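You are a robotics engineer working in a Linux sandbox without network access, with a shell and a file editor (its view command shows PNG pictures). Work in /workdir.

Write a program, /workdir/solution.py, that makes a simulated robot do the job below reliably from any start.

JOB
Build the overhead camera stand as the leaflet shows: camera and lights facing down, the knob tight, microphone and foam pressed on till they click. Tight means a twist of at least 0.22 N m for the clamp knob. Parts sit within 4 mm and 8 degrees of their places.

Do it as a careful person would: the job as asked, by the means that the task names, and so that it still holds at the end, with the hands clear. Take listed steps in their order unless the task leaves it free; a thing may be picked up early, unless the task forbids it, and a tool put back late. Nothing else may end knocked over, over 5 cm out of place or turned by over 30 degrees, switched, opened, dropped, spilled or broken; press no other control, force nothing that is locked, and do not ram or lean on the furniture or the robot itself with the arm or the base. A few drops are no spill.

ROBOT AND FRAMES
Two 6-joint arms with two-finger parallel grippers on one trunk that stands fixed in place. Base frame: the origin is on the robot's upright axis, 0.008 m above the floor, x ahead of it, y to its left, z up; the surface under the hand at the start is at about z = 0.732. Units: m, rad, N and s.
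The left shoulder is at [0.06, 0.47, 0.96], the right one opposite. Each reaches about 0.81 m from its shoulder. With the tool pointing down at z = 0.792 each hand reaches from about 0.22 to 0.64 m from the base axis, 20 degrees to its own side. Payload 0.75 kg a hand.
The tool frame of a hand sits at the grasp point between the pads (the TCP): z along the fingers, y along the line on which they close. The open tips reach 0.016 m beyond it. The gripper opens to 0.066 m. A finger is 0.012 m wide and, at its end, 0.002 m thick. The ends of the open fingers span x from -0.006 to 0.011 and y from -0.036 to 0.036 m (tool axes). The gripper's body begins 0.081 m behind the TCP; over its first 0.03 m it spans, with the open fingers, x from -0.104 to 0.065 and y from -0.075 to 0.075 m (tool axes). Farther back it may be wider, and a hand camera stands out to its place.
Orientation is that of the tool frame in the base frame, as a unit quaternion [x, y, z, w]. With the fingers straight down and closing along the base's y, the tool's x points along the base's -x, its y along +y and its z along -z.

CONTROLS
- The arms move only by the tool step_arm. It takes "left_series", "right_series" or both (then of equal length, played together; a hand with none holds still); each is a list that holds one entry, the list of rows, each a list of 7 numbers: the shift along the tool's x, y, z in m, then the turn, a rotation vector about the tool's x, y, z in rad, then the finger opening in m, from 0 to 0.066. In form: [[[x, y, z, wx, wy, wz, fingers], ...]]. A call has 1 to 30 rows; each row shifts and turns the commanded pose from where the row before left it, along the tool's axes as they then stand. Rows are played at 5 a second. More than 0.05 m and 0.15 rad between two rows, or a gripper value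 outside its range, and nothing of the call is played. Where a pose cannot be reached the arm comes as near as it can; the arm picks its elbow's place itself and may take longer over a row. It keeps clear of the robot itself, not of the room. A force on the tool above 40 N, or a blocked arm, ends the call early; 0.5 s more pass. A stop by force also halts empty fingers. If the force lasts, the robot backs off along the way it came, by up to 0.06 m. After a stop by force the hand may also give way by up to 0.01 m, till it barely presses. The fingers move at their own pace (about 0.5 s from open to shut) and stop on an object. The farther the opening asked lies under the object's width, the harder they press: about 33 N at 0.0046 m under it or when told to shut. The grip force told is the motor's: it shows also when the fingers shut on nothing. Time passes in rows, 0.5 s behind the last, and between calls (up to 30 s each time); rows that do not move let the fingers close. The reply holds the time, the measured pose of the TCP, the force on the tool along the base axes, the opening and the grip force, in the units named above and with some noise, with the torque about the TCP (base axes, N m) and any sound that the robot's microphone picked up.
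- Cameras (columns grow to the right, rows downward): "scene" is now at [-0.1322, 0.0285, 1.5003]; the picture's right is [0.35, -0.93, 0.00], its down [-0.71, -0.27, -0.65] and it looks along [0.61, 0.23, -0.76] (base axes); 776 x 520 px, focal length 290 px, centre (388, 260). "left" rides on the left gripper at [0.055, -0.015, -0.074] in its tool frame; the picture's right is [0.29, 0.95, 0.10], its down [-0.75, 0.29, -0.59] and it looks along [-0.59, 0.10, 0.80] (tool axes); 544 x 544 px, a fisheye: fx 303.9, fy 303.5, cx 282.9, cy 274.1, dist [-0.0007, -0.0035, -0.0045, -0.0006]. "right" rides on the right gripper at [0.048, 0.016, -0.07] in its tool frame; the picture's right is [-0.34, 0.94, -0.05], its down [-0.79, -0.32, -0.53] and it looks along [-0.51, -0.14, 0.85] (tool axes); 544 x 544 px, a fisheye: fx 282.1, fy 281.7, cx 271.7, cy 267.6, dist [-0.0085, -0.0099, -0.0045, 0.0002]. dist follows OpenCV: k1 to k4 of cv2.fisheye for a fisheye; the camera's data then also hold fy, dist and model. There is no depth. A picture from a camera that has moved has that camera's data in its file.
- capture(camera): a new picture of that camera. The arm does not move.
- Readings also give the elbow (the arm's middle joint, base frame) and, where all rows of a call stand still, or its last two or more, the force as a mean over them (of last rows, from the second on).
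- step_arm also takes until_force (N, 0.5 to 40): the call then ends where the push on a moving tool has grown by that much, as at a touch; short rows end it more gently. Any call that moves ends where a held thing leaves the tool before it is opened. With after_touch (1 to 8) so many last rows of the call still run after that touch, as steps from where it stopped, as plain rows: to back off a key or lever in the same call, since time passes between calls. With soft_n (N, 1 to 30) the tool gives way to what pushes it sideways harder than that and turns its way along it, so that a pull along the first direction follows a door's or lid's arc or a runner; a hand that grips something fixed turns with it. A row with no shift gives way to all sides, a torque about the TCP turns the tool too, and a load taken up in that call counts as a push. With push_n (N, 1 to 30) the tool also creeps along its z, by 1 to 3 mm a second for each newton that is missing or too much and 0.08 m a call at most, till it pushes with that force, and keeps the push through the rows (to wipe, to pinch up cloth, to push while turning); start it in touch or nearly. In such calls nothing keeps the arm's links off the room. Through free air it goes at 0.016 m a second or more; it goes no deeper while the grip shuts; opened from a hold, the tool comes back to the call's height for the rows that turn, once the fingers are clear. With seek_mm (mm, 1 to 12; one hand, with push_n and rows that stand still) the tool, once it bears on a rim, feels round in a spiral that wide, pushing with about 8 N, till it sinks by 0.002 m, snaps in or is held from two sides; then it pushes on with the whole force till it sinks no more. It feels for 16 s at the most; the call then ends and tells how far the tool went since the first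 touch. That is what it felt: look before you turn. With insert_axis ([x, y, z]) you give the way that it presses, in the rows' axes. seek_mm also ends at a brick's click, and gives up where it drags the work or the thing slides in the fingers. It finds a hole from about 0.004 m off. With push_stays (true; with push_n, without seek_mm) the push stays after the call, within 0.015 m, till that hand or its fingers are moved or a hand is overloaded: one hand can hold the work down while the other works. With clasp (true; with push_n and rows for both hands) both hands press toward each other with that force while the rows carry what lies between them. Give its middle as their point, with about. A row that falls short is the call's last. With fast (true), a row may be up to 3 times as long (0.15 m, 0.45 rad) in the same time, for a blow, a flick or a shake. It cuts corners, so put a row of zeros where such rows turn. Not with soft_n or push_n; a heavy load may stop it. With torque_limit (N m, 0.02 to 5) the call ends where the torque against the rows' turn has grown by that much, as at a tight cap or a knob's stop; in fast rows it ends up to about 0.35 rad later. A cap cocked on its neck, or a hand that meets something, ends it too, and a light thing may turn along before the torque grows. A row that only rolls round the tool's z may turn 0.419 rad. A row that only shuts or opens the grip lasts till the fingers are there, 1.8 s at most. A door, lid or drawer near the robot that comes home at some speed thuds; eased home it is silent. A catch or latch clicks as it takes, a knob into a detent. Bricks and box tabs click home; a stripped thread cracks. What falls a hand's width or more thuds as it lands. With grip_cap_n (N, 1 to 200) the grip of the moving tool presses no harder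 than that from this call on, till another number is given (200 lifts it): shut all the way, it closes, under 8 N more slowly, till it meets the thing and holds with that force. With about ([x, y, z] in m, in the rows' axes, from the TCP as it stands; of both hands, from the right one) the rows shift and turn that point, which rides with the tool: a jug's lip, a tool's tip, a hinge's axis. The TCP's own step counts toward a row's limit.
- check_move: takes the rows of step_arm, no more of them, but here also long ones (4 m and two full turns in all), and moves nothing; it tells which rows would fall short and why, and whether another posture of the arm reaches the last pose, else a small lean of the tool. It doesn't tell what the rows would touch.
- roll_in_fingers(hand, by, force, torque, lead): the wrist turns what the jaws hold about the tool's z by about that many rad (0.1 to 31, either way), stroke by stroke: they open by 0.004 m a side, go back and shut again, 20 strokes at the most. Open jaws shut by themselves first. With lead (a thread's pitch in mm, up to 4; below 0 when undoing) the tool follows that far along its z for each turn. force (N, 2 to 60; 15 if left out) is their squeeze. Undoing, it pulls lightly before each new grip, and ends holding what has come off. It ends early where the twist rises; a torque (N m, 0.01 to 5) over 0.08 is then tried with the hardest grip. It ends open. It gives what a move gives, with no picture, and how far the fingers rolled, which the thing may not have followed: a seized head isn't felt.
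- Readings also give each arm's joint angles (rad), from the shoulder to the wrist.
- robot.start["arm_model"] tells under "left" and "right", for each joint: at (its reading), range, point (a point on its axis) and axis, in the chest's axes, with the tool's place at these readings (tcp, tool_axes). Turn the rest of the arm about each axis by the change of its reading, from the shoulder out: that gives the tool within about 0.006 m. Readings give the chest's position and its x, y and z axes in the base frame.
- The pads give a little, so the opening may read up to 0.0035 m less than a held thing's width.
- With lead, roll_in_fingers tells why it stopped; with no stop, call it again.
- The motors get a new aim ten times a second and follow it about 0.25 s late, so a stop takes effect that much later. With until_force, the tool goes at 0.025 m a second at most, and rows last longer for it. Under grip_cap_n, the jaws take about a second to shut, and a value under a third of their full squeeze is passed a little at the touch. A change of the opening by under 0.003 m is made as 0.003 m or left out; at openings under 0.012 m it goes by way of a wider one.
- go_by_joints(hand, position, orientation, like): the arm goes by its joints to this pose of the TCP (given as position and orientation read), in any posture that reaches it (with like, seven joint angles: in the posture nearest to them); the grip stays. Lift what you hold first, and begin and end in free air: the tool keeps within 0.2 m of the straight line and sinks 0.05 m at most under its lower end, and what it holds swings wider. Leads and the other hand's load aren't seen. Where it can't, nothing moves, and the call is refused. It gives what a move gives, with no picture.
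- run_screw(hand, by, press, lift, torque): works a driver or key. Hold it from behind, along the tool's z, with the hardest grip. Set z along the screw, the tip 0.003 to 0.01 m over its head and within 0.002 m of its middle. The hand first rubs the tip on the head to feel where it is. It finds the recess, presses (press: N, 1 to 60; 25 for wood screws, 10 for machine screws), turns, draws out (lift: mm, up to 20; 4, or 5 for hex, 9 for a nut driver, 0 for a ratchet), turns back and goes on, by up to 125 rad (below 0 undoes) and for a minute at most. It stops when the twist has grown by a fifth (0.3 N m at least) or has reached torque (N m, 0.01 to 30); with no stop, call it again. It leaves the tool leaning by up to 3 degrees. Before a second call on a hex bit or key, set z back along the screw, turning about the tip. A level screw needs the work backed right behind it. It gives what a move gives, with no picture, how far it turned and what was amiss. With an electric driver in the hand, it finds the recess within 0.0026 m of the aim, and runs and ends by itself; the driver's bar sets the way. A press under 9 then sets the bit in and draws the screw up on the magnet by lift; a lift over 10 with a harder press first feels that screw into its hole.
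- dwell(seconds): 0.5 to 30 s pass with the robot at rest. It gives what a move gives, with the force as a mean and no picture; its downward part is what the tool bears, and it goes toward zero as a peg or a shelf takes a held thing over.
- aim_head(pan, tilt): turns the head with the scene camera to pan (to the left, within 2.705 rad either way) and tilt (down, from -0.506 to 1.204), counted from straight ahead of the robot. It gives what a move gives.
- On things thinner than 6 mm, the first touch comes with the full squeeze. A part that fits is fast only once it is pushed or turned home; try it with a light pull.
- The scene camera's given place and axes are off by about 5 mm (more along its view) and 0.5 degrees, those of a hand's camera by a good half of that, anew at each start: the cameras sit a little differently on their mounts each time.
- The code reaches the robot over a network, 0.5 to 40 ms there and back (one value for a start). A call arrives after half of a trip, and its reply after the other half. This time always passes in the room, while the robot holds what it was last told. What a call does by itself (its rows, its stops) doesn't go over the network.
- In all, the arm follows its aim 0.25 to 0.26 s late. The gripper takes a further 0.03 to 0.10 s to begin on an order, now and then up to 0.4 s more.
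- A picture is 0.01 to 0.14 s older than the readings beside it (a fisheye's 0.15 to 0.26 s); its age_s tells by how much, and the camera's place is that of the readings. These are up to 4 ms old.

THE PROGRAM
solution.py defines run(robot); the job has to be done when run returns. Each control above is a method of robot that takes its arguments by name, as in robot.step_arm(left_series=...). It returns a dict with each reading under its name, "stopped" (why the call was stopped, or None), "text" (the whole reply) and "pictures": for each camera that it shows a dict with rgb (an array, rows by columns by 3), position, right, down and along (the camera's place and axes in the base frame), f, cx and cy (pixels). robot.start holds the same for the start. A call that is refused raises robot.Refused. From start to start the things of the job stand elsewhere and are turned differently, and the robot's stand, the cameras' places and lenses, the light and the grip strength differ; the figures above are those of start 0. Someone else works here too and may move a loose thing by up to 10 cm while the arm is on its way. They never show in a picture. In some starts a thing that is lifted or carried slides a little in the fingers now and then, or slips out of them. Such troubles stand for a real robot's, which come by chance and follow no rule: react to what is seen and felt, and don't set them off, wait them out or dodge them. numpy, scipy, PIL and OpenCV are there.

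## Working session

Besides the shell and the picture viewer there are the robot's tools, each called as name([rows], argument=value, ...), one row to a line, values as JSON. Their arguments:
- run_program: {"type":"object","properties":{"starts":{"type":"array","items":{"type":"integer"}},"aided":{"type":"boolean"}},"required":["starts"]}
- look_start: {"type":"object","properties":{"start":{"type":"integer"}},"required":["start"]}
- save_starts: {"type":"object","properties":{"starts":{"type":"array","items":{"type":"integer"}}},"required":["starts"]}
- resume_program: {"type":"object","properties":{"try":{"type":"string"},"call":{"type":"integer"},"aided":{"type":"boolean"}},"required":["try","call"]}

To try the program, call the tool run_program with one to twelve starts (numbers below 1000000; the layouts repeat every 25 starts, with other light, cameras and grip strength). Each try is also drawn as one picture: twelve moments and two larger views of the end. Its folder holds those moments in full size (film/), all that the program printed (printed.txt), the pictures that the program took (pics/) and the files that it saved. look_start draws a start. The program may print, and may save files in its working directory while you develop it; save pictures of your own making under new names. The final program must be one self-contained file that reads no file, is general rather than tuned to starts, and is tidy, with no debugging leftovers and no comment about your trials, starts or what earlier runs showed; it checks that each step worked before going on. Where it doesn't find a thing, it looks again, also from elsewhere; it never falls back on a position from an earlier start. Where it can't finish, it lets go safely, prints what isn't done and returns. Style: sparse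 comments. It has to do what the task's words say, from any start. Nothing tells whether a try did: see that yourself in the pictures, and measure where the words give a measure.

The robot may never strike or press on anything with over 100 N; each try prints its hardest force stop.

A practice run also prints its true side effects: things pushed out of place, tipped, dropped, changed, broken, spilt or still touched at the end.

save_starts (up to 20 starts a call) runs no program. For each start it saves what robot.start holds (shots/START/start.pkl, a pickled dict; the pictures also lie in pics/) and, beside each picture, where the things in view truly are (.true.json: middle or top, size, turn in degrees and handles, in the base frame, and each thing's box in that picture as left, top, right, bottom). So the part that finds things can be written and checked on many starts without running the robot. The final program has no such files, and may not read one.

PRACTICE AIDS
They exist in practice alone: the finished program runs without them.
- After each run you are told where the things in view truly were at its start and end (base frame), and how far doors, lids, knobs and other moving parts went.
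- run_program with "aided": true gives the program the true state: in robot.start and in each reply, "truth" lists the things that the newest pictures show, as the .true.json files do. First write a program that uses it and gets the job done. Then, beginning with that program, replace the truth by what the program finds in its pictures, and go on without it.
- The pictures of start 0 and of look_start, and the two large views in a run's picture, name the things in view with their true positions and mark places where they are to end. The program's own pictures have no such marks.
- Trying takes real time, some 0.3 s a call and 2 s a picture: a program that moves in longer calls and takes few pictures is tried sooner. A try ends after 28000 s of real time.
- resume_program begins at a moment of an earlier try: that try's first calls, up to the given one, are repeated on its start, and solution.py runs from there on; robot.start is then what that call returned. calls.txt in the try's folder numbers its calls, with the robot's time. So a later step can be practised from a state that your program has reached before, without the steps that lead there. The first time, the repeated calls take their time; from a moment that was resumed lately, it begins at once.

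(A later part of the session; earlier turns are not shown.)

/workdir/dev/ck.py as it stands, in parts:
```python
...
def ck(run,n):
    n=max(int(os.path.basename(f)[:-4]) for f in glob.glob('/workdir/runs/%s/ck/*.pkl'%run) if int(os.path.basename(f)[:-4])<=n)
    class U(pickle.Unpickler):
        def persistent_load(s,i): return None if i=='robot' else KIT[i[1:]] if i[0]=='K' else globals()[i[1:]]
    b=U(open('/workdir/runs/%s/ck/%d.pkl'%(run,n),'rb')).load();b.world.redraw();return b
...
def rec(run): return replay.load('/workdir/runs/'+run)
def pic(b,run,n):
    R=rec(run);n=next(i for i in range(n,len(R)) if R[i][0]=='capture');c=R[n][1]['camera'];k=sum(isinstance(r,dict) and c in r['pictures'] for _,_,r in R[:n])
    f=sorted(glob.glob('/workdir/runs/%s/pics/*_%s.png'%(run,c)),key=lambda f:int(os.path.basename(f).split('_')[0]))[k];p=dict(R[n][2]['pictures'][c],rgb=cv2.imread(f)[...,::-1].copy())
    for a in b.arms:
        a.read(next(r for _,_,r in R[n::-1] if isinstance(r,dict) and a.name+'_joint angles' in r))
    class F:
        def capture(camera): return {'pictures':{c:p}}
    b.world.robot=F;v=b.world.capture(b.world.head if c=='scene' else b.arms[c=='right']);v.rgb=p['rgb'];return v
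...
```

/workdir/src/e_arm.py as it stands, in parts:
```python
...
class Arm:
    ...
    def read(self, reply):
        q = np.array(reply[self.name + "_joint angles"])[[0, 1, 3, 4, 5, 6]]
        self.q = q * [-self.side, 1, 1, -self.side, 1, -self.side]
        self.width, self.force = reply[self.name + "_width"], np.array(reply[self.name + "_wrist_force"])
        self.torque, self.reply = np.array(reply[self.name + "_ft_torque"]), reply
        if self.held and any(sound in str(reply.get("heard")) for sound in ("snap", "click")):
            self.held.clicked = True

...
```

```bash
cd /workdir && cat src/h_plan.py src/i_find.py
```

```text
# ---------------------------------------------------------------- grasps

GAPS = np.array([14, 10, 7]) * MM       # how much wider than a part the fingers open, from roomy to tight
HOVERS = np.array([22, 15, 9]) * MM     # how high above a place a part is brought before it is lowered
SKEWS = np.array([0, -15, 15, -30, 30]) * DEG


class Grasp:
    """The tool's pose in a part's frame, with the part's width between the fingers."""

    def __init__(self, T, width, cost=0.0, firm=True):
        self.T, self.width, self.cost, self.firm = T, width, cost, firm
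        self.openings = np.minimum(width + GAPS, WIDEST)

    def fits(self, thing):
        balls = np.vstack([hand_balls(self.openings[0]), hand_balls(self.width + (1.5 if self.firm else 7) * MM)])
        return (depth_in(thing.shape.solids, apply(self.T, balls[:, :3])) + balls[:, 3]).max() < 0


def grasps_of(thing, scale, rough):
    """The pinches of a part at every lean of the hand. Rough ones are skewed and serve only to carry it."""
    grasps, kind = [], thing.kind
    for rank, (middle, axis, width, beyond) in enumerate(kind.grips):
        for y, skewed in itertools.product((axis, -axis)[:1 + kind.sides % 2], SKEWS if rough and kind.keyed else [0]):
            upright = pose(p=np.array(middle) * scale * MM) @ turn(2, skewed) @ pose(np.c_[np.cross(y, -Z), y, -Z])
            back = pose(p=np.array([-3.5, 0, beyond - 16 - 11 * abs(skewed)]) * MM)
            tools = upright @ turn(1, np.arange(-180, 180, 2.5 if rough and not skewed else 7.5) * DEG) @ back
            grasps += [Grasp(T, width * scale * MM * (1 + 0.7 * abs(skewed)), 0.6 * rank + 6 * abs(skewed), not skewed)
                       for T in tools]
    return grasps


class Place:
    """A pose of a part, with what it costs each arm to have it there in each grasp."""

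    def __init__(self, thing, T, rise=0.0, drop=0.0, cost=0.0):
        self.T, self.rise, self.drop, self.cost = T, rise, drop, cost
        self.poses = T @ thing.twins

    def rate(self, arm, grasps, floor):
        """Costs by grasp, twin and wrist posture, leaving obstacles aside."""
        tools = self.poses @ np.array([grasp.T for grasp in grasps])[:, None]
        lean = angle(tools[..., :3, 2], -Z)
        usable = lean < np.where(tools[..., 2, 3] - floor > 0.08, 95 * DEG, 62 * DEG)
        usable &= norm(apply(tools, -LINKS[6]) - arm.shoulder[:3, 3], axis=-1) < 0.605
        cost = np.full(lean.shape + (2,), np.inf, np.float32)
        T = tools[usable]
        q, above = arm.postures(T), arm.postures(moved(T, (self.rise + HOVERS[0]) * Z))
        cost[usable] = (np.maximum(strain(q), 0.7 * strain(above)) + (lean[usable, None] / (32 * DEG)) ** 2
                        + np.where(abs(q - above).max(-1) < 1, 0, np.inf))
        return cost

    def room(self, space, tools, opening, hover):
        """The hand's clearance at the place and on its ways in and out."""
        tools = moved(tools, self.drop * Z)
        ways = [tools @ pose(p=-u * hover * Z) for u in (0, 1, 2.2)]
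        ways += [moved(tools, u * (self.rise - self.drop + hover) * Z) for u in (0.5, 1)]
        return space.around_hand(np.array(ways), opening).min(0)

    def crowding(self, space, grasp, twins):
        """What the obstacles add to those costs."""
        tools = self.poses[twins] @ grasp.T
        roomy, tight = (self.room(space, tools, grasp.openings[k], HOVERS[k]) for k in (0, -1))
        tight = np.minimum(tight, 0.3 * space.around_forearm(space.arm.postures(tools)[:, 0]))
        cost = 3 * np.exp(-np.maximum(tight, -MM) / (1.5 * MM)) + 1.5 * np.exp(-np.maximum(roomy, 0) / (2 * MM))
        cost += 3 * (space.around_hand(tools @ pose(p=-0.07 * Z), grasp.openings[-1]) < 0)
        return np.where(tight > -MM, cost, np.inf)


class Stance:
    """One way of having a part at a place: the arm, its grasp and posture, and the part's pose."""

    def __init__(self, place, space, grasp, twin, branch, cost):
        self.place, self.arm, self.grasp, self.twin, self.cost = place, space.arm, grasp, twin, cost
        self.T = place.poses[twin]
        tool = self.T @ grasp.T
        self.q = self.arm.postures(tool)[branch]
        self.opening, self.hover = max(itertools.product(grasp.openings, HOVERS), key=lambda pair: (
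            min(place.room(space, tool, *pair), 2.5 * MM) + 0.1 * sum(pair)))


class Planner:
    """Finds the cheapest chain of grasps that brings a part to one of its goals, by way of other places."""

    REGRIP = 5.0

    def __init__(self, world, thing, goals, stops=(), lift=0.0, rough=False):
        self.thing, self.spaces = thing, {arm: Space(world, arm, [thing], alone=True) for arm in world.arms}
        grasps = grasps_of(thing, world.scale, rough)
        self.holder = thing.parent if thing.parent in world.arms else None
        if self.holder:
            grasps.append(Grasp(inv(thing.local), self.holder.grasp.width, np.inf, self.holder.grasp.firm))
        self.holds = list(itertools.product(world.arms, grasps))
        self.places = [*goals, *stops] + ([] if self.holder else [Place(thing, thing.pose, lift)])
        self.goals = len(goals)
        self.tables = [np.concatenate([place.rate(arm, grasps, world.table_height) for arm in world.arms])
                       for place in self.places]
        self.best = np.array([table.min((1, 2)) for table in self.tables])
        self.best[:self.goals, [not grasp.firm for _, grasp in self.holds]] = np.inf
        self.effort = np.array([grasp.cost + thing.mistrust(grasp.T) for grasp in grasps] * 2)
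        self.checked, self.stances = set(), []

    def chain(self):
        """The cheapest list of (place, hold) by the present costs."""
        extra = np.array([place.cost for place in self.places])
        taking = self.best + self.effort
        remaining = np.where(np.arange(len(self.places)) < self.goals, extra, np.inf)
        for _ in range(4):
            holding = (self.best + remaining[:, None]).min(0)
            remaining[self.goals:] = (extra + self.REGRIP + (taking + holding).min(1))[self.goals:]
        holding = (self.best + remaining[:, None]).min(0)
        links, place = [], len(self.places) - 1
        if self.holder:
            hold = max(i for i, (arm, _) in enumerate(self.holds) if arm is self.holder)
            place, total = (self.best[:, hold] + remaining).argmin(), holding[hold]
            links.append((place, hold))
        else:
            total = remaining[place] - self.REGRIP
        while np.isfinite(total) and place >= self.goals:
            hold = (taking[place] + holding).argmin()
            links.append((place, hold))
            place = (self.best[:, hold] + remaining).argmin()
            links.append((place, hold))
        return links, total

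    def solve(self):
        """Checks the cheapest chains for obstacles till one stands, and returns its cost."""
        while True:
            links, total = self.chain()
            if not np.isfinite(total):
                return total
            if self.checked.issuperset(links):
                for p, h in links:
                    (arm, grasp), choice = self.holds[h], divmod(self.tables[p][h].argmin(), 2)
                    self.stances.append(Stance(self.places[p], self.spaces[arm], grasp, *choice, self.best[p, h]))
                return total
            for p, h in set(links) - self.checked:
                (arm, grasp), costs = self.holds[h], self.tables[p][h]
                twins = np.flatnonzero(np.isfinite(costs).any(1))
                costs[twins] += self.places[p].crowding(self.spaces[arm], grasp, twins)[:, None]
                self.best[p, h] = costs.min()
                self.checked.add((p, h))
                if np.isfinite(grasp.cost) and not grasp.fits(self.thing):
                    self.best[:, h] = np.inf


# ---------------------------------------------------------------- finding things

CELL, ABOVE_TABLE = 0.003, 0.018
CHART = np.stack(np.meshgrid(np.arange(0.17, 0.9, CELL), np.arange(-0.72, 0.72, CELL), 0), -1)[:, :, 0]


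def chart_of(world, view, floors=()):
    """The view's colours as seen from above, without the known things; the last layer is what isn't bare table."""
    P = apply(inv(view.pose), CHART.reshape(-1, 3) + (world.table_height + ABOVE_TABLE) * Z).reshape(CHART.shape)
    uv = view.project(P)
    seen = view.inside(uv) & (P[..., 2] > 0)
    chart = np.dstack([view.sample(uv, tint.copy(), cv2.INTER_LINEAR) * seen for tint in np.moveaxis(view.tints, 2, 0)[:-1]])
    world.obscure(view, None)
    view.blockers += placed(floors, inv(view.pose))
    covered = np.zeros(seen.shape, np.uint8)
    covered[::2, ::2] = cv2.dilate(chart.max(2), np.ones((3, 3)))[::2, ::2] > 0.15
    covered[covered > 0] = np.concatenate([hidden(view.blockers, np.zeros(3), some, 1.5 * MM)
                                           for some in np.array_split(P[covered > 0], 30)])
    chart *= 1 - cv2.dilate(covered, np.ones((3, 3)))[..., None]
    return np.dstack([chart, chart.sum(2).clip(0, 1) + 0.6 * ~seen]).astype(np.float32)


def hints(world, chart, thing, most=3):
    """Places where the chart has a patch of the thing's colours and size, the likeliest first."""
    shape, R = thing.shape, thing.rests[0]
    layers = [chart[..., colour].copy() for colour in thing.kind.colours]
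    half = int(shape.radius / CELL) + 5
    best = np.zeros(chart.shape[:2], np.float32)
    for S in spins(24 if shape.radius > 0.05 else 3):
        figure = np.zeros((2 * half + 1,) * 2, np.float32)
        for piece in shape.corners:
            outline = ((piece - shape.middle) @ (S[:2, :3] @ R).T / CELL + half).round().astype(np.int32)
            cv2.fillConvexPoly(figure, cv2.convexHull(outline), 1)
        rim = cv2.dilate(figure, np.ones((11, 11))) - cv2.dilate(figure, np.ones((5, 5)))
        shares = np.array([cv2.filter2D(layer, -1, figure / figure.sum()) for layer in layers])
        around = cv2.filter2D(0.7 * sum(layers) + 0.8 * chart[..., -1], -1, rim / rim.sum())
        best = np.maximum(best, np.minimum(shares.sum(0), 0.2 + 4 * shares.min(0)) - around)
    found = []
    while len(found) < most and best.max() > 0.12:
        row, column = divmod(best.argmax(), best.shape[1])
        found.append((best.max(), CHART[row, column] + (world.table_height + ABOVE_TABLE) * Z))
        cv2.circle(best, (int(column), int(row)), half - 3, 0, -1)
    return found


def lying(thing, point):
    """The ways in which a thing may lie around a point."""
    count = 60 if thing.shape.radius > 0.05 else 24
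    for R in thing.rests:
        alike = (thing.kind.sides or count) if abs(R[2, 2]) > 0.999 else 1
        yield from thing.around(point, spins(count)[:count // alike, :3, :3] @ R)


def search(world, view, thing, seeds, reach, doubt=doubt_of(6 * MM, 0.2)):
    """The best match near any of the seed poses, which may be off to the side by reach."""
    world.obscure(view, thing)
    shape, seeds, up = thing.shape, inv(view.pose) @ np.array(list(seeds)), view.pose[2, :3]
    pixel = norm(apply(seeds[0], shape.middle)) / view.focal[0]
    blur = 2 if shape.radius > 45 * pixel and reach > 0.01 and view.lens is not None else 1
    A = adjoint(pose(p=shape.middle))

    def slide(M):
        match = view.slide(shape, M, int(min(reach / pixel, 100)), blur)
        before, after = apply(M, shape.middle), apply(match.M, shape.middle)
        if unit(after) @ up < -0.45:
            match.M = moved(match.M, after * (before @ up / (after @ up) - 1))
        return match

    def refine(starts):
        matches = [view.fit(shape, M, M, A @ doubt @ A.T, reaches) for M in starts for reaches in ((4, 3, 2), (9, 6, 3, 2))]
        for match in matches:
            match.score *= min(1, 1.8 * match.count / (1 + len(shape.seen_from(inv(match.M)[:3, 3]))))
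        return max(matches, key=lambda match: match.score)

    slid = sorted(map(slide, seeds), key=lambda match: -match.score)
    best = refine([seeds[0]] + [match.M for match in slid[:5]])
    if 0.25 < best.score < 0.7 and doubt[3, 3] > 0.01:
        middle = apply(best.M, shape.middle)
        best = refine([best.M] + [turned(best.M, rot(0.4 * axis), middle) for axis in spins(6)[:, :3, 0]])
    return best


LEVEL = doubt_of([0.015, 0.015, 0.02], [0.002, 0.002, 0.1])
FLAT = doubt_of([2 * MM, 2 * MM, 0.2 * MM], [3e-4, 3e-4, 0.005])
PLAIN_FIRST = ("yoke", "boom", "battery", "weight", "foam", "camera", "post", "first light", "second light",
               "microphone", "spacer", "knob", "washer")


class Scout:
    """Moves the cameras about, finds the things and keeps track of them."""

    def __init__(self, robot):
        self.robot, self.arms = robot, [Arm(robot, "left", 1), Arm(robot, "right", -1)]
        self.things = {name: Thing(name, kind) for name, kind in KIT.items()}
        self.board, self.leaflet, self.base = (self.things[name] for name in ("board", "leaflet", "base"))
        self.parts = [self.things[name] for name in PLAIN_FIRST]
        self.world = World(robot, self.arms, list(self.things.values()))
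        self.board_places = self.board_votes = None

    def other(self, arm):
        return self.arms[arm is self.arms[0]]

    def go(self, arm, q, spread=True):
        space = Space(self.world, arm)
        arm.travel(space.route(q), 0.8 if arm.held else 1)
        if spread and not arm.held and arm.opening < WIDEST and space.around_hand(arm.pose, WIDEST) > 4 * MM:
            arm.set_fingers(WIDEST)

    def park(self, *arms):
        for arm in arms:
            if abs(arm.q - arm.home).max() > 0.1:
                self.go(arm, arm.home)

    def position(self, arm, point, distance, **how):
        """Brings a hand's camera to where it sees a point."""
        q = next(Space(self.world, arm).lookouts(point, distance, **how), None)
        if q is None:
            raise Trouble(f"the {arm.name} hand can't look there")
        self.go(arm, q)

    def look(self, point, distance, arms=None, **how):
        """A picture of a point by the nearest hand that can see it."""
        for arm in arms or sorted(self.arms, key=lambda arm: (bool(arm.held), -arm.side * point[1])):
            with contextlib.suppress(Trouble):
                if not self.other(arm).held:
                    self.park(self.other(arm))
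                self.position(arm, point, distance, **how)
                return self.world.capture(arm)
        raise Trouble("no hand can look there")

    def track(self, view, thing, seeds=()):
        """Refines a thing's pose, or finds it near one of the seed poses. Returns None if too little of it shows."""
        match = self.world.match(view, thing)
        good = match.count >= 10 and match.score > 0.42 and match.surprise < 60
        log_match(self.world, view, thing, match, "track", good)
        if len(seeds) and not (good and match.score > 0.64):
            rival = search(self.world, view, thing, seeds, 0.015)
            better = rival.score > match.score + 0.1 and rival.score * rival.count > match.score * match.count
            log_match(self.world, view, thing, rival, "rival", rival.score > 0.52 and (better or not good))
            if rival.score > 0.52 and (better or not good):
                self.adopt(view, thing, rival, thing.parent)
                return True
        if good:
            self.world.absorb(view, thing, match)
        return bool(good) if good or match.count > 0.6 * len(thing.shape.seen_from(inv(match.M)[:3, 3])) else None

    def adopt(self, view, thing, match, parent=None, doubt=doubt_of(0.01, 0.2)):
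        match.M[:3, 3] *= self.world.scale / self.world.drawn_scale
        self.world.put(thing, view.pose @ match.M, doubt, parent)
        self.world.absorb(view, thing, match)

    def recognise(self, view, thing, point, reach, seeds=(), least=0.55):
        """Tries to find the thing lying near a point."""
        world, doubt = self.world, LEVEL if thing is self.base else doubt_of(6 * MM, 0.2)
        match = search(world, view, thing, [*seeds, *lying(thing, point)], reach, doubt)
        T = view.pose @ match.M
        foot = apply(T, thing.shape.points)[:, 2].min() - world.table_height
        rivals = [other for other in self.parts if other.known and other is not thing
                  and norm(other.middle - apply(T, thing.shape.middle)) < 0.016]
        good = match.score > least and (thing is self.base or -0.012 < foot < 0.04 and all(
            other.parent is None and other.kind.draw is not thing.kind.draw and other.score < match.score for other in rivals))
        log_match(self.world, view, thing, match, "recognise foot %.0f" % (foot / MM), good)
        if good:
            thing.score = match.score
            self.adopt(view, thing, match, doubt=doubt)
            for other in rivals if thing is not self.base else ():
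                world.forget(other)
        return good

    def scan(self, view, leave_out=None):
        """Takes in what a view shows, and returns leads to the missing things: strength, place and thing."""
        world, eye, leads = self.world, view.pose[:3, 3], []
        if view.camera in self.arms:
            self.survey(view)
            for thing in [self.base, *self.parts]:
                loose = thing.known and thing.parent is None and thing is not leave_out
                if loose and norm(thing.middle - eye) < 0.27 + 1.5 * thing.shape.radius:
                    world.loosen(thing, doubt_of([0.5 * MM, 0.5 * MM, 0.1 * MM], [3e-4, 3e-4, 0.003]))
                    if self.track(view, thing) is False and thing.kind.seat:
                        world.forget(thing)
        missing = [thing for thing in self.parts if thing.local is None]
        chart = chart_of(world, view, self.base.solids) if missing else None
        for thing in missing:
            for strength, point in hints(world, chart, thing):
                strength *= self.credit(eye, point)
                if strength > 0.3 and not thing.known and norm(point - eye) < 0.3 + 2 * thing.shape.radius:
                    self.recognise(view, thing, point, 0.02)
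                leads.append((strength, point, thing))
        return leads

    def credit(self, eye, point):
        """How likely a patch of colour is a missing part rather than the leaflet or the room."""
        on_leaflet = hidden(self.leaflet.solids, eye, point[None], 0.025)[0]
        return (0.4 if on_leaflet else 1) * (0.4 if depth_in(self.board.solids, point[None])[0] < -0.09 else 1)

    def find(self, wanted):
        """Follows up the head's and the hands' leads, and combs the table, till the wanted things are known."""
        if all(thing.known for thing in wanted):
            return True
        self.park(*self.arms)
        leads = self.scan(self.world.capture(self.world.head))
        leads += [(0.7, point, thing) for thing in wanted for point in thing.trail[-2:]]
        for strength, floor, xs, ys in ((0.42, self.board, (-0.27, 0, 0.27), (0.02,)),
                                        (0.34, self.base, (-0.05, 0.05), (-0.11, -0.04)),
                                        (0.3, self.board, (-0.4, -0.14, 0.14, 0.4), (-0.13, 0.16))):
            leads += [(strength, apply(floor.pose, (x, y, 0.02 if floor is self.base else 0.01)), None) for x in xs for y in ys]
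        visited = [self.base.middle + Z]
        while len(visited) < 36 and (missing := [thing for thing in wanted if not thing.known]):
            leads = [(strength, point, thing) for strength, point, thing in leads if thing in [None, *missing]
                     and strength > 0.1 and norm(point - visited, axis=1).min() > 0.04]
            if not leads:
                break
            points = np.array([lead[1] for lead in leads])
            taken = [s for thing in self.parts if thing.known for s in thing.solids] + ROOM
            worth = np.where(depth_in(taken, points - 4 * MM * Z) > -6 * MM, 0.2, 1) * [lead[0] for lead in leads]
            visited.append(points[np.argmax(worth - 0.3 * norm((points - visited[-1])[:, :2], axis=1))])
            log("lead", visited[-1], [(round(float(l[0]), 2), l[2] and l[2].name) for l in leads if (l[1] == visited[-1]).all()])
            try:
                view = self.look(visited[-1], 0.23, elevation=65 * DEG)
            except Trouble:
                continue
            leads += self.scan(view)
            for thing in missing if len(missing) < 3 else ():
                if not thing.known:
                    self.recognise(view, thing, visited[-1], 0.06, least=0.62)
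        return all(thing.known for thing in wanted)

    def calibrate(self, arm):
        """Learns the errors of an arm and its camera from the fingers and from three views of the base."""
        world, base = self.world, self.base
        world.sight_fingers(world.capture(arm))
        outward, good = heading(base.middle - arm.shoulder[:3, 3]), 0
        for distance, elevation, side in 2 * ((0.28, 55, 0), (0.2, 40, 0.6), (0.22, 70, -0.8), (0.3, 45, -0.4)):
            view = self.look(base.middle, distance, [arm], elevation=elevation * DEG, bearing=outward + side)
            good += self.track(view, base) or self.recognise(view, base, base.middle, 0.11, [base.pose])
            if good == 3:
                return view.balance(view.spots(base.shape, inv(view.pose) @ base.pose)[0])
        raise Trouble(f"the {arm.name} camera doesn't show the base")

    def prepare(self):
        world, base = self.world, self.base
        for arm in self.arms:
            arm.resync()
            arm.travel([arm.home])
        for pan, tilt in ((0, 0.9), (0.2, 0.8), (-0.2, 1.0)):
            view = world.aim_head(pan, tilt)
            view.balance(view.project(apply(inv(view.pose), [(0.1, y, 0.74) for y in np.linspace(-0.3, 0.3, 25)])))
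            if any(self.recognise(view, base, point + 0.025 * Z, 0.03, least=0.48)
                   for _, point in hints(world, chart_of(world, view), base, 5)):
                break
        else:
            raise Trouble("can't find the base")
        world.put(base, base.pose, LEVEL)
        for arm in self.arms:
            world.table_height = base.pose[2, 3] - 8 * MM
            self.calibrate(arm)
        self.track(view, base)
        view.balance(view.spots(base.shape, inv(view.pose) @ base.pose)[0])
        self.furnish(view)
        log("prepared: scale", world.scale, "table", world.table_height, [a.offsets * 1000 for a in self.arms], [a.white for a in self.arms])
        self.park(*self.arms)

    def furnish(self, view):
        """Finds the leaflet and the board in the head's picture."""
        world, eye, (x, y, _) = self.world, view.pose[:3, 3], self.base.middle
        world.table_height = z = self.base.pose[2, 3] - 8 * MM * world.scale
        seeds = [moved(turn(2, yaw * DEG), [0.7, 0, z + up]) for yaw in range(-114, -65, 8) for up in (-0.03, 0, 0.03)]
        T = view.pose @ search(world, view, self.leaflet, seeds, 0.3, doubt_of(0.04, [0.003, 0.003, 0.1])).M
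        self.leaflet.size = np.clip((z - eye[2]) / (T[2, 3] - eye[2]), 0.85, 1.15)
        world.redraw()
        world.put(self.leaflet, moved(T, (self.leaflet.size - 1) * (T[:3, 3] - eye)), LEVEL)
        seeds = [moved(turn(2, yaw * DEG), [x + 0.05, y, self.base.pose[2, 3]]) for yaw in np.arange(-108, -71, 1.5)]
        self.board.local = view.pose @ search(world, view, self.board, seeds, 0.13, 16 * FLAT).M
        grid = np.array(np.meshgrid(np.arange(-18, 19, 3), np.arange(-75, 76, 3), np.linspace(-2, 2, 7))).reshape(3, -1).T
        self.board_places = self.board.pose @ moved(turn(2, grid[:, 2] * DEG), grid * [MM, MM, 0])
        self.board_votes = 30.0 * (abs(grid[:, 1]) < 10) - norm(grid, axis=1) / 10
        log_view(view, [self.board, self.leaflet, self.base], "furnish")

    def survey(self, view):
        """Adds a hand's view to the votes on where the faint board and its ribs lie."""
        world, board = self.world, self.board
        self.board_places[:, 2, 3] = self.base.pose[2, 3]
        self.board_votes += view.sweep(board.shape, self.board_places)
        M = inv(view.pose) @ self.board_places[self.board_votes.argmax()]
        world.obscure(view, board)
        board.local = view.pose @ view.fit(board.shape, M, M, FLAT, (4, 3, 2)).M
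        world.table_height = self.base.pose[2, 3] - 8 * MM * world.scale
        log("    board", board.pose[:3, 3], heading(board.pose[:3, 0]) / DEG)
```

```bash
cd /workdir && cat dev/dbg.py dev/main.py dev/ck.py dev/sum.py dev/lg.sh dev/pr.sh mk.sh dev/ed.py dev/mont.py; ls runs | tail -30; df -h /workdir | tail -1
```

```text
# ---- development only
import pickle, time, os, sys
cv2.setNumThreads(1)
np.set_printoptions(suppress=True, linewidth=200, precision=3)
_n = [0]; _lf = []; _clock = [0, 0]
def _draw(v, items, size=400, crop=True):
    im = (255 * (v.image[..., ::-1].clip(0, 255) / 255.) ** .7).astype('u1')
    al = np.vstack(list(items) + [np.zeros((0, 2))])
    if crop and len(al): c = (al.min(0) + al.max(0)) / 2; r = (al.max(0) - al.min(0)).max() / 2 + 35
    else: c = np.array(im.shape[1::-1]) / 2; r = c.max()
    z = size / 2 / r
    im = cv2.warpAffine(im, np.array([[z, 0, size / 2 - z * c[0]], [0, z, size / 2 - z * c[1]]]), (size, size), flags=cv2.INTER_CUBIC)
    for u in (al - c) * z + size / 2: cv2.circle(im, (int(u[0] * 16), int(u[1] * 16)), 8, (0, 255, 0), -1, cv2.LINE_AA, 4)
    return im
def _save(v, items, tag, **k):
    os.makedirs('dbg', exist_ok=True); _n[0] += 1
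    im = _draw(v, items, **k); cv2.putText(im, '%d %s' % (_n[0], tag), (4, 16), 0, .55, (0, 255, 255), 1, cv2.LINE_AA)
    cv2.imwrite('dbg/%04d.jpg' % _n[0], im); return _n[0]
def _f(x):
    if isinstance(x, np.ndarray): return '[' + ' '.join(('%.3f' if abs(x).max() < 1.3 and len(x) < 4 else '%.1f') % y for y in x.ravel()) + ']'
    if isinstance(x, (list, tuple)): return '(' + ' '.join(map(_f, x)) + ')'
    return '%.4g' % x if isinstance(x, (float, np.floating)) else str(x)
def log(*a):
    if not _lf: _lf.append(open('log.txt', 'w'))
    print(_clock[0], *map(_f, a), file=_lf[0], flush=True)
def log_match(w, v, th, m, tag, good):
    if m.count < 6: return
    n = _save(v, [v.edges(th.shape, m.M)[1]], '%s %s %.2f' % (v.camera.name[0], th.name, m.score))
    log('    see', n, v.camera.name[0], th.name, tag, 'ok' if good else 'BAD', '%.2f n%d s%.0f' % (m.score, m.count, m.surprise),
        gap(inv(v.pose) @ th.pose @ pose(p=th.shape.middle), m.M @ pose(p=th.shape.middle)) * 1000 if th.known else '')
def log_view(v, things, tag):
    v.blockers = []; log('    view', _save(v, [v.edges(t.shape, inv(v.pose) @ t.pose)[1] for t in things], tag, size=700), tag)
def log_arm(a, tag, *rest):
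    log('  ', a.name[0], tag, *rest, 'F', a.force * 1.0, 'w %.1f' % (a.width * 1000), a.reply.get('heard', ''))
class Recorder:
    def __init__(s, robot):
        s._r = robot; s.start = robot.start; s.Refused = robot.Refused; s._f = open('rec.pkl', 'wb'); s._put('start', {}, robot.start)
    def _put(s, name, k, r):
        if isinstance(r, dict): r = dict(r, pictures={c: {a: b for a, b in p.items() if a != 'rgb'} for c, p in r.get('pictures', {}).items()})
        pickle.dump((name, k, r), s._f); s._f.flush()
    def __getattr__(s, name):
        def call(**k):
            _clock[0] += 1
            try: r = getattr(s._r, name)(**k)
            except s.Refused as e: s._put(name, k, str(e)); log('REFUSED', name, e); raise
            s._put(name, k, r); _clock[1] = r.get('time_s', _clock[1])
            if r.get('heard') or r.get('stopped'): log('EVENT', r.get('heard'), r.get('stopped'))
            for a in ('left', 'right'):
                if norm(r.get(a + '_wrist_force', 0)) > 18: log('FORCE', a, r[a + '_wrist_force'])
            return r
        return call
class _P(pickle.Pickler):
    def persistent_id(s, o):
        if isinstance(o, Recorder): return 'robot'
        if isinstance(o, Kind): return 'K' + [n for n in KIT if KIT[n] is o][0]
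        if isinstance(o, type) and globals().get(o.__name__) is o and o.__module__ == Kind.__module__: return 'C' + o.__name__
def log_checkpoint(b, tag):
    os.makedirs('ck', exist_ok=True); _P(open('ck/%d.pkl' % _clock[0], 'wb')).dump(b)
    log('=====', tag, 't %.0f cpu %.0f' % (_clock[1], time.process_time()))
def restore(path, robot):
    class U(pickle.Unpickler):
        def persistent_load(s, i): return robot if i == 'robot' else KIT[i[1:]] if i[0] == 'K' else globals()[i[1:]]
    b = U(open(path, 'rb')).load(); b.world.redraw(); _clock[0] = int(os.path.basename(path)[:-4]); return b
_run = run
def run(robot):
    r = Recorder(robot)
    if robot.start['time_s'] > 1:
        import json
        b = restore(json.load(open('/workdir/tmp/resume.json'))['ck'], r)
        b.prepare = lambda: None
        class Again:
            def __new__(c, robot): globals()['Builder'] = type(b); return b
        _ck = log_checkpoint
        def prepare(): del b.prepare
        b.prepare = prepare; globals()['Builder'] = Again
    _run(r); log('===== END t %.0f cpu %.0f' % (_clock[1], time.process_time()))
exec(open('/workdir/dev/data.py').read())
sys.path.insert(0,'/workdir/dev');import replay
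def ck(run,n):
    n=max(int(os.path.basename(f)[:-4]) for f in glob.glob('/workdir/runs/%s/ck/*.pkl'%run) if int(os.path.basename(f)[:-4])<=n)
    class U(pickle.Unpickler):
        def persistent_load(s,i): return None if i=='robot' else KIT[i[1:]] if i[0]=='K' else globals()[i[1:]]
    b=U(open('/workdir/runs/%s/ck/%d.pkl'%(run,n),'rb')).load();b.world.redraw();return b
@functools.lru_cache(4)
def rec(run): return replay.load('/workdir/runs/'+run)
def pic(b,run,n):
    R=rec(run);n=next(i for i in range(n,len(R)) if R[i][0]=='capture');c=R[n][1]['camera'];k=sum(isinstance(r,dict) and c in r['pictures'] for _,_,r in R[:n])
    f=sorted(glob.glob('/workdir/runs/%s/pics/*_%s.png'%(run,c)),key=lambda f:int(os.path.basename(f).split('_')[0]))[k];p=dict(R[n][2]['pictures'][c],rgb=cv2.imread(f)[...,::-1].copy())
    for a in b.arms:
        a.read(next(r for _,_,r in R[n::-1] if isinstance(r,dict) and a.name+'_joint angles' in r))
    class F:
        def capture(camera): return {'pictures':{c:p}}
    b.world.robot=F;v=b.world.capture(b.world.head if c=='scene' else b.arms[c=='right']);v.rgb=p['rgb'];return v
def overlay(b,v,things,size=500):
    im=cv2.resize((255*(v.rgb/255.)**.75).astype('u1'),None,fx=2,fy=2,interpolation=cv2.INTER_CUBIC)
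    for t in things:
        if t.known:
            for u in v.edges(t.shape,b.world.expect(v,t)[0])[1]: cv2.circle(im,(int(u[0]*32+8),int(u[1]*32+8)),20,(0,255,0),-1,cv2.LINE_AA,4)
    return im
import sys,glob,re
def short(x):
    x=re.sub(r'stopped in row \d+ \(\w+ hand\): ','',x)
    for a,b in (('held thing','SLIP'),("doesn't go in",'noin'),("stand isn't",'nostand'),("isn't where",'gone'),('no free way','noway'),('has shifted','shifted'),("didn't close",'badclose'),('met something','met'),('no grasp','nograsp'),('no room','noroom')):
        if a in x: return b+'+thud'*('thud' in x)
    return x[:28]
for d in sorted(sum((glob.glob('/workdir/runs/'+a) for a in sys.argv[1:]),[])):
    out=[['prep',0,[],0]]
    for l in open(d+'/log.txt'):
        w=l.split()
        if len(w)<3: continue
        if w[1]=='=====': out.append([(w[2][:4] if not out[-1][4:]==[w[2]] else '')+'@'+w[0],0,[],0,w[2]]);end=l
        elif w[2]=='over': out[-1][1]+=1
        elif w[1]=='FORCE': out[-1][3]=max(out[-1][3],sum(float(v.strip('[]()'))**2 for v in w[3:6])**.5)
        elif w[1] in('TROUBLE','EVENT','REFUSED') and 'arm stopped: stopped' not in l: out[-1][2].append(w[0]+' '+short(' '.join(w[2:]).replace('None','').strip()))
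        elif w[1]=='twists': out[-1][1]+=1;tw=max(map(int,re.search(r'\((.*)\)',l)[1].split()));out[-1][2]=[x for x in out[-1][2] if not x.startswith('tw')]+['tw%d'%tw]
    print(d.split('start')[-1]+':',' '.join(a+('x%d'%n if n else '')+('['+';'.join(e)+']' if e else '')+('F%.0f'%f if f else '') for a,n,e,f,*_ in out if a!='prep' or e),' '.join(end.split()[-4:]))
#!/bin/bash
# lg.sh run from to [grep]
awk -v a=$2 -v b=$3 '$1>=a && $1<=b' /workdir/runs/$1/log.txt | grep -E "${4:-.}" | sed 's/  */ /g' | cut -c1-${W:-170}
#!/bin/bash
# probes: pr.sh run from to
awk -v a=$2 -v b=$3 '$1>=a && $1<=b' /workdir/runs/$1/log.txt | grep -E " (h|over|entered|press) " | sed 's/[][]/ /g' | awk '{if($3=="h") printf "%.1f(%.0f) ",$4-$7,$14; else if($2=="entered") printf "<%s %s %s> ",$3,$4,$5; else if($3=="press") printf "P%s:%s(%.0f) ",$4,$6,$11; else printf "\n%s %s: ",$1,$4}'; echo
#!/bin/bash
cd /workdir; cat src/[a-z]_*.py dev/dbg.py "$@" > solution.py; python3 -m py_compile solution.py
def ed(f,*pairs):
    p='/workdir/'+(f if '/' in f else 'src/'+f);s=open(p).read()
    for a,b in zip(pairs[::2],pairs[1::2]):
        assert s.count(a)==1,(f,s.count(a),a)
        s=s.replace(a,b)
    open(p,'w').write(s)
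def between(f,a,b,new):
    p='/workdir/'+(f if '/' in f else 'src/'+f);s=open(p).read();assert s.count(a)==1,(f,s.count(a),a)
    i=s.index(a);j=s.index(b,i+1) if b else len(s)
    open(p,'w').write(s[:i]+new+s[j:])
import sys,cv2,numpy as np,glob
size=int(sys.argv[1]);ims=[]
for a in sys.argv[2:]:
    if 'start' in a: d=glob.glob('/workdir/runs/'+a)[-1];continue
    if a[0]=='p':
        im=cv2.imread(glob.glob(d+'/pics/%s*.png'%a[1:])[0]);ims.append(cv2.resize((255*(im/255)**.7).astype('u1'),(size,size),interpolation=cv2.INTER_AREA));continue
    r=[int(x) for x in a.split('-')]
    for n in range(r[0],r[-1]+1): ims.append(cv2.resize(cv2.imread(d+'/dbg/%04d.jpg'%n),(size,size),interpolation=cv2.INTER_AREA))
c=min(len(ims),1500//size)
while len(ims)%c: ims.append(ims[0]*0)
cv2.imwrite('/workdir/tmp/a.png',np.vstack([np.hstack(ims[i:i+c]) for i in range(0,len(ims),c)]))
016_start14
016_start22
016_start23
016_start24
016_start30
016_start34
016_start7
017_start18
018_start18
019_start0
019_start12
020_start1
020_start21
020_start23
020_start3
020_start6
020_start8
021_start51
021_start53
021_start55
021_start56
021_start58
021_start59
021_start60
021_start63
021_start69
021_start70
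021_start72
021_start73
replay
/dev/vda        252G  7.9G   74G  10% /
```

```bash
cd /workdir && cp -r src tmp/src_v5 && python3 dev/sum.py '021*' | cut -c1-1100
```

```text
51: post@60 @90x1 yoke@144x2 spac@209x2 boom@260 @294x2 wash@346x2 knob@411x1 tigh@462x19[tw43] batt@800x15[1079 noin]F19 @1083 @1096x2 firs@1165x1 seco@1217x1 weig@1270x1 came@1318 @1352x2 micr@1437x1[1477 snap] foam@1482x1[1521 snap] micr@1617[1667 the force on the tool passed;1685 the force on the tool passed;1699 the force on the tool passed] @1769[1823 the force on the tool passed;1890 the force on the tool passed]F28 END@1979 t 3030 cpu 416
53: post@49 @79x2 yoke@145 @177x2 spac@240 @270x2 boom@334x2 wash@390x1 knob@435x1 tigh@483x21[tw46] batt@797 @831x15[1115 noin] @1119x15F19 firs@1401 @1435x1 seco@1488x1 weig@1530x1 came@1585 @1620x1 batt@1742[1755 the force on the tool passed]F37 @1759 @1789x7[1915 shifted] @1919 @1932x15[2114 noin] @2118x15[2307 noin] @2311x15[2498 noin] @2502x15[2704 noin] @2708x15[2889 noin] @2893x15[3078 noin] @3082x15[3276 noin] @3280x15[3475 noin] @3479x15[3662 noin] @3666x15[3871 noin] END@3893 t 5065 cpu 595
55: post@52 @78x1 yoke@132x2 spac@201x2 boom@262 @292x2 wash@347x15[636 noin] @640x7 knob@786x1 tigh@835x28[tw48] batt@1224x15[1496 noin] @1500x15 firs@1727x1 seco@1782x2 weig@1846x1 came@1889x1 micr@1987x4[2069 snap]F19 foam@2074x2[2145 snap] END@2227 t 2930 cpu 243
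56: post@52 @81x1 yoke@142 @174x2 spac@234x2 boom@295[308 the right arm can't reach th] @310 @340[355 gone] @358x2 wash@425x1 knob@472x2 tigh@541x34[tw41] batt@1026 @1054[1069 met] @1072x1F25 firs@1129x1 seco@1178x1 weig@1230x2 came@1284x1 micr@1348x1[1397 snap] foam@1402[1424 shifted] @1428x8[1571 thud;1576 the force on the tool passed]F38 @1581x2[1626 snap] firs@1862 @1900x8[2049 shifted]F34 @2053[2058 shifted] @2062 @2070[2099 nostand] @2104x15[2340 noin] @2344x15[2664 noin] @2668x15[2986 noin] @2990x15[3238 noin] @3242x15[3474 noin] @3478x15[3723 noin] @3727x2 seco@3771 @3801x1 came@3863[3868 gone] @3888x1 batt@4037[4063 shifted] @4067 @4080x15[4330 noin] @4334x15[4544 noin] @4548x15[4769 noin] @4773x15[4987 noin] @4991 @5006 @5041x4[5123 the force on the tool passed]F38 @5128[5135 shifted] @5139 @5150x15[5363 noin] @5367 @5383 END@5423 t 7502 cpu 1089
58: post@111x1 yoke@162x2 spac@227x2 boom@300 @328x3 wash@393x1 knob@437x1 tigh@484x8[tw41] batt@703x1 firs@748x1 seco@792 @824x15[1115 noin] @1119x15[1382 noin] @1386x15[1648 noin] @1652x3 weig@1735x1 came@1781x1 micr@1879x1[1926 snap]F21 foam@1931x1[1979 snap] END@2047 t 2885 cpu 387
59: post@51 @78x1 yoke@135x2 spac@196x2 boom@260 @291x2 wash@351x1 knob@396x1 tigh@450x9[tw2;580 gone] @592x5[tw3;670 gone] @682x8[tw44] batt@800 @833x2 firs@905x1 seco@965x1 weig@1013 @1044x1 came@1089x1 micr@1176x1[1220 snap] foam@1225x1[1267 snap] END@1345 t 1970 cpu 188
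60: post@76 @107x1 yoke@156 @191x2 spac@249x2 boom@312[333 SLIP] @337x2 wash@393x1 knob@445x1 tigh@494x6[tw48] batt@655x1 firs@705x1 seco@750x1 weig@800x1[824 thud, thud;825 thud] came@856x1 firs@1002[1010 nograsp] @1012[1018 nograsp] @1020[1026 nograsp] @1028[1034 nograsp] @1036[1042 nograsp] @1044[1050 nograsp] @1052[1058 nograsp] @1060[1066 nograsp] @1068[1074 nograsp] @1076[1082 nograsp] @1084[1090 nograsp] @1092[1098 nograsp] @1100[1106 nograsp] @1108 END@1194 t 2085 cpu 450
63: post@72x2 yoke@132 @166x2 spac@222x4 boom@310x2 wash@360x1 knob@412x2 tigh@479x17[tw48] batt@785x9 firs@925x1 seco@974[998 SLIP] @1002 @1037x1 weig@1080x2 came@1150x1 micr@1223x1[1278 snap]F21 foam@1283x1[1328 snap] END@1382 t 1977 cpu 189
69: post@118x1 yoke@175 @209x2 spac@271x2 boom@334 @364x2 wash@425x2 knob@490x1 tigh@533x23[tw47] batt@865[886 shifted] @890[894 shifted] @898 @910x4 firs@987 @1023x15[1326 noin] @1330x15[1631 noin] @1635x15[1904 noin] @1908x15[2202 noin] @2206x15[2481 noin] @2485x15[2757 noin] @2761x15[3022 noin] @3026x15[3308 noin] @3312x15[3582 noin] @3586x15[3864 noin] @3868x15[4134 noin] @4138x15[4437 noin] @4441x15[4719 noin] END@4739 t 5675 cpu 608
70: post@52 @85x1 yoke@133 @163x2 spac@223 @253x2 boom@316x2 wash@372x2 knob@433x1 tigh@482x30[tw44] batt@914x1 firs@959 @992x1 seco@1051x1 weig@1099 @1134x1[1186 thud, thud, thud, thud] came@1189x1 firs@1425 @1457x1 seco@1511 @1655 END@1795 t 2924 cpu 420
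72: post@52x2 yoke@126x2 spac@184x2 boom@243 @275x2 wash@324x1 knob@366x1 tigh@411x8[tw45] batt@618 @650x15[847 noin] @851x15[1046 noin] @1050x15[1250 noin] @1254x15[1452 noin] @1456 @1471 @1505[1528 gone] @1531x15[1779 noin] @1783x8 firs@1913x1 seco@1962x1 weig@2011x1 came@2063x1 micr@2152[2181 shifted] @2185x1[2214 snap]F20 foam@2219x1[2253 snap] END@2323 t 3177 cpu 380
73: post@63[75 gone] @77x1 yoke@165x2 spac@246x2 boom@309x2 wash@365x1 knob@413 @513 END@662 t 1102 cpu 171
```

```bash
cd /workdir && W=200 dev/lg.sh 021_start60 775 830 | grep -v ' see ' ; echo; W=200 dev/lg.sh 021_start70 1150 1190 | grep -v ' see '
```

```text
787 l over 9.0 [0.000 0.000 0.000] [-1.4 -0.3 -0.0 5.9 1.4 -2.2] F [4.0 -1.7 -0.1] w 35.3 
788 l h 7.0 [0.6 1.3 -1.0 -0.2 4.4 -1.6] F [1.6 -0.1 0.5] w 35.3 
789 l h 5.0 [-0.5 -0.1 -0.2 1.7 2.1 -3.6] F [0.2 -1.9 1.3] w 35.3 
790 entered 1.2 4.7 0.1
791 l h 1.0 [0.3 0.5 -0.5 2.4 -2.9 -3.6] F [-0.3 0.0 1.8] w 35.3 
792 l h -1.5 [0.2 0.4 -3.0 -0.3 -0.5 2.4] F [3.2 -1.5 0.1] w 35.3 
793 l h -3.5 [-1.7 -0.3 -2.9 -1.1 7.1 -3.2] F [-0.1 0.1 2.4] w 35.3 
794 l h -5.5 [-2.5 0.8 -3.8 9.8 6.3 -1.3] F [1.2 0.7 5.2] w 35.3 
795 entered 2.3 -1.8 0.9
800 misfit second light 0.7 -1.0 4.5
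800 misfit second light 0.7 -1.0 4.5
800 ===== weight t 1247 cpu 136
806 board [0.499 -0.032 0.746] -92.41
809 board [0.498 -0.034 0.746] -92.6
809 plan weight ((left [0.408 0.279 0.746] lean 52 w 36 3.4) (left [0.442 -0.137 0.942] lean 53 w 36 7.5))
817 l at part [-0.6 0.1 0.1 -1.8 -1.1 4.8] F [-1.6 -0.4 1.3] w 50.0 
818 l closed 35.97 F [-1.7 -0.8 1.5] w 32.8 
820 in hand vs plan [0.2 -0.7 0.7 2.0 -12.5 4.5]
820 plan weight ((left [0.442 -0.137 0.942] lean 53 w 36 8.3))
824 EVENT thud, thud None
825 EVENT thud None

1155 r at part [0.2 0.4 2.1 4.1 -3.6 3.7] F [-0.4 -0.5 -1.7] w 51.8 
1156 r closed 37.22 F [-0.100 0.900 -0.100] w 36.7 
1158 in hand vs plan [-0.2 0.3 -1.5 -4.6 -5.8 -1.9]
1158 plan weight ((right [0.601 -0.035 0.964] lean 52 w 37 5.8))
1174 r over 23.5 [0.000 0.000 0.000] [0.2 0.2 -0.4 1.7 1.0 0.5] F [0.4 0.5 -1.9] w 36.7 
1175 r h 21.9 [-0.1 -0.4 -0.6 -1.7 6.3 -1.8] F [0.800 0.700 -0.700] w 36.7 
1176 r h 19.8 [0.8 -0.1 0.6 2.0 -0.2 -3.1] F [1.000 0.500 -0.300] w 36.7 
1177 entered 0.5 20.8 0.4
1178 r h 8.8 [-0.3 -0.5 -1.8 -0.8 2.7 -1.4] F [-1.000 -0.600 -0.200] w 36.7 
1179 r h 1.0 [-0.4 -0.8 -2.3 -0.5 3.6 -3.5] F [1.200 0.100 0.200] w 36.7 
1180 r h -1.0 [0.7 -0.7 -2.2 -0.2 -1.3 -5.1] F [7.5 3.7 -2.0] w 36.7 
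1181 r h -1.7 [0.3 -0.8 -2.8 -0.2 3.0 -6.0] F [4.8 2.9 -1.9] w 36.7 
1182 r h -3.7 [-0.0 -1.3 -5.0 -3.2 7.7 -8.3] F [0.6 1.2 -1.7] w 36.7 
1183 r h -6.2 [-1.7 -2.4 -6.1 -14.1 9.5 0.3] F [2.6 1.0 4.3] w 36.7 
1184 entered 2.1 -0.3 0.8
1186 EVENT thud, thud, thud, thud None
1189 misfit weight 0.7 -0.2 0.2
1189 misfit weight 0.7 -0.2 0.2
1189 ===== camera t 1839 cpu 195
```

```bash
cd /workdir && cat > tmp/t1.py <<'E'
exec(open('/workdir/dev/ck.py').read())
ims=[]
for run,ns in (('021_start60',(820,823,826,829)),('021_start70',(1172,1177,1184,1187))):
    b=ck(run,ns[0])
    for n in ns:
        v=pic(b,run,n); ims.append(cv2.resize((255*(v.rgb/255.)**.75).astype('u1'),(375,375),interpolation=cv2.INTER_AREA))
cv2.imwrite('/workdir/tmp/a.png',np.vstack([np.hstack(ims[:4]),np.hstack(ims[4:])])[...,::-1])
for run,a,c in (('021_start60',818,832),('021_start70',1176,1190)):
    R=rec(run)
    for n in range(a,c):
        name,k,r=R[n]
        s='left' if 'left_position' in r else 'right'
        print(n,name,[ (x,len(y[0])) if 'series' in x else y if x in('hand','camera') else '' for x,y in k.items()],r.get('time_s'),r.get('left_position'),r.get('right_position'),r.get('left_wrist_force'),r.get('right_wrist_force'),r.get('heard'))
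E
python3 tmp/t1.py
```

```text
818 step_arm [('left_series', 2), ''] 1276.0 [0.4184, 0.2929, 0.7797] [0.3242, -0.4445, 1.1137] [-1.7, -0.8, 1.5] [-0.2, -1.0, -0.7] None
819 step_arm [('left_series', 5)] 1277.5 [0.4176, 0.2926, 0.7986] [0.3242, -0.4445, 1.1137] [2.4, 0.0, -4.4] [-0.5, -0.5, -0.9] None
820 capture ['left'] None None None None None None
821 step_arm [('left_series', 28)] 1284.4 [0.4457, -0.1141, 1.0125] [0.3242, -0.4446, 1.1137] [-3.9, 3.5, -1.6] [0.2, -0.8, -1.6] None
822 go_by_joints ['left', '', '', ''] 1285.1 [0.4447, -0.1129, 1.0031] [0.3242, -0.4446, 1.1137] [4.9, -6.3, -0.7] [-0.5, -0.7, -0.9] None
823 capture ['left'] None None None None None None
824 step_arm [('left_series', 3)] 1286.5 [0.444, -0.1135, 0.9967] [0.3242, -0.4446, 1.1137] [7.5, -7.5, 0.0] [0.2, -0.1, -0.6] thud, thud
825 step_arm [('right_series', 28)] 1293.3 [0.444, -0.1136, 0.9969] [0.3889, -0.1639, 0.9598] [7.5, -8.5, -1.3] [-1.0, -2.9, 0.9] thud
826 go_by_joints ['right', '', '', ''] 1294.0 [0.444, -0.1136, 0.9969] [0.3889, -0.1636, 0.9599] [7.2, -7.8, -0.7] [-0.2, -0.3, -0.8] None
827 step_arm [('left_series', 3)] 1295.2 [0.4484, -0.1122, 0.9985] [0.3889, -0.1637, 0.9599] [5.8, -5.2, -0.8] [0.4, -0.9, -0.5] None
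828 capture ['left'] None None None None None None
829 capture ['right'] None None None None None None
830 step_arm [('left_series', 3)] 1296.9 [0.4448, -0.1173, 0.9966] [0.3889, -0.1637, 0.9599] [-5.3, 6.8, -2.7] [0.0, -1.1, -0.3] None
831 step_arm [('left_series', 2)] 1297.9 [0.4475, -0.1173, 0.9975] [0.3889, -0.1637, 0.9599] [3.1, -3.8, -1.1] [-0.3, -0.9, -0.8] None
1176 step_arm [('right_series', 3)] 1826.7 [0.5803, 0.0364, 1.0169] [0.5951, -0.0384, 0.9867] [0.4, 1.1, 0.0] [1.0, 0.5, -0.3] None
1177 capture ['right'] None None None None None None
1178 step_arm [('right_series', 4)] 1828.3 [0.5803, 0.0364, 1.0169] [0.5957, -0.0385, 0.9774] [-0.3, 0.1, -0.7] [-1.0, -0.6, -0.2] None
1179 step_arm [('right_series', 4)] 1829.6 [0.5803, 0.0364, 1.0169] [0.5956, -0.0381, 0.9697] [0.1, -0.5, -1.0] [1.2, 0.1, 0.2] None
1180 step_arm [('right_series', 3)] 1830.7 [0.5803, 0.0364, 1.0169] [0.5946, -0.038, 0.9677] [-0.3, 0.5, 0.2] [7.5, 3.7, -2.0] None
1181 step_arm [('right_series', 3)] 1831.8 [0.5803, 0.0364, 1.0169] [0.5948, -0.038, 0.9673] [-0.1, 0.9, -0.9] [4.8, 2.9, -1.9] None
1182 step_arm [('right_series', 3)] 1833.0 [0.5803, 0.0364, 1.0169] [0.5948, -0.0375, 0.9674] [-0.3, 0.1, -1.2] [0.6, 1.2, -1.7] None
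1183 step_arm [('right_series', 4)] 1834.3 [0.5803, 0.0364, 1.0169] [0.5966, -0.0371, 0.9658] [-1.2, 0.6, -0.3] [2.6, 1.0, 4.3] None
1184 capture ['right'] None None None None None None
1185 step_arm [('right_series', 2)] 1835.5 [0.5803, 0.0364, 1.0169] [0.5966, -0.0373, 0.9658] [-0.8, 0.1, -1.1] [-1.3, -0.3, -3.4] None
1186 step_arm [('right_series', 2), ''] 1836.7 [0.5802, 0.0364, 1.0169] [0.5996, -0.0392, 0.9682] [-0.3, 0.7, -0.9] [2.3, 1.2, -0.9] thud, thud, thud, thud
1187 step_arm [('right_series', 7)] 1838.6 [0.5802, 0.0364, 1.0169] [0.5865, -0.0747, 1.002] [0.1, 0.6, -0.9] [6.2, 4.3, -0.1] None
1188 capture ['right'] None None None None None None
1189 capture ['left'] None None None None None None
```

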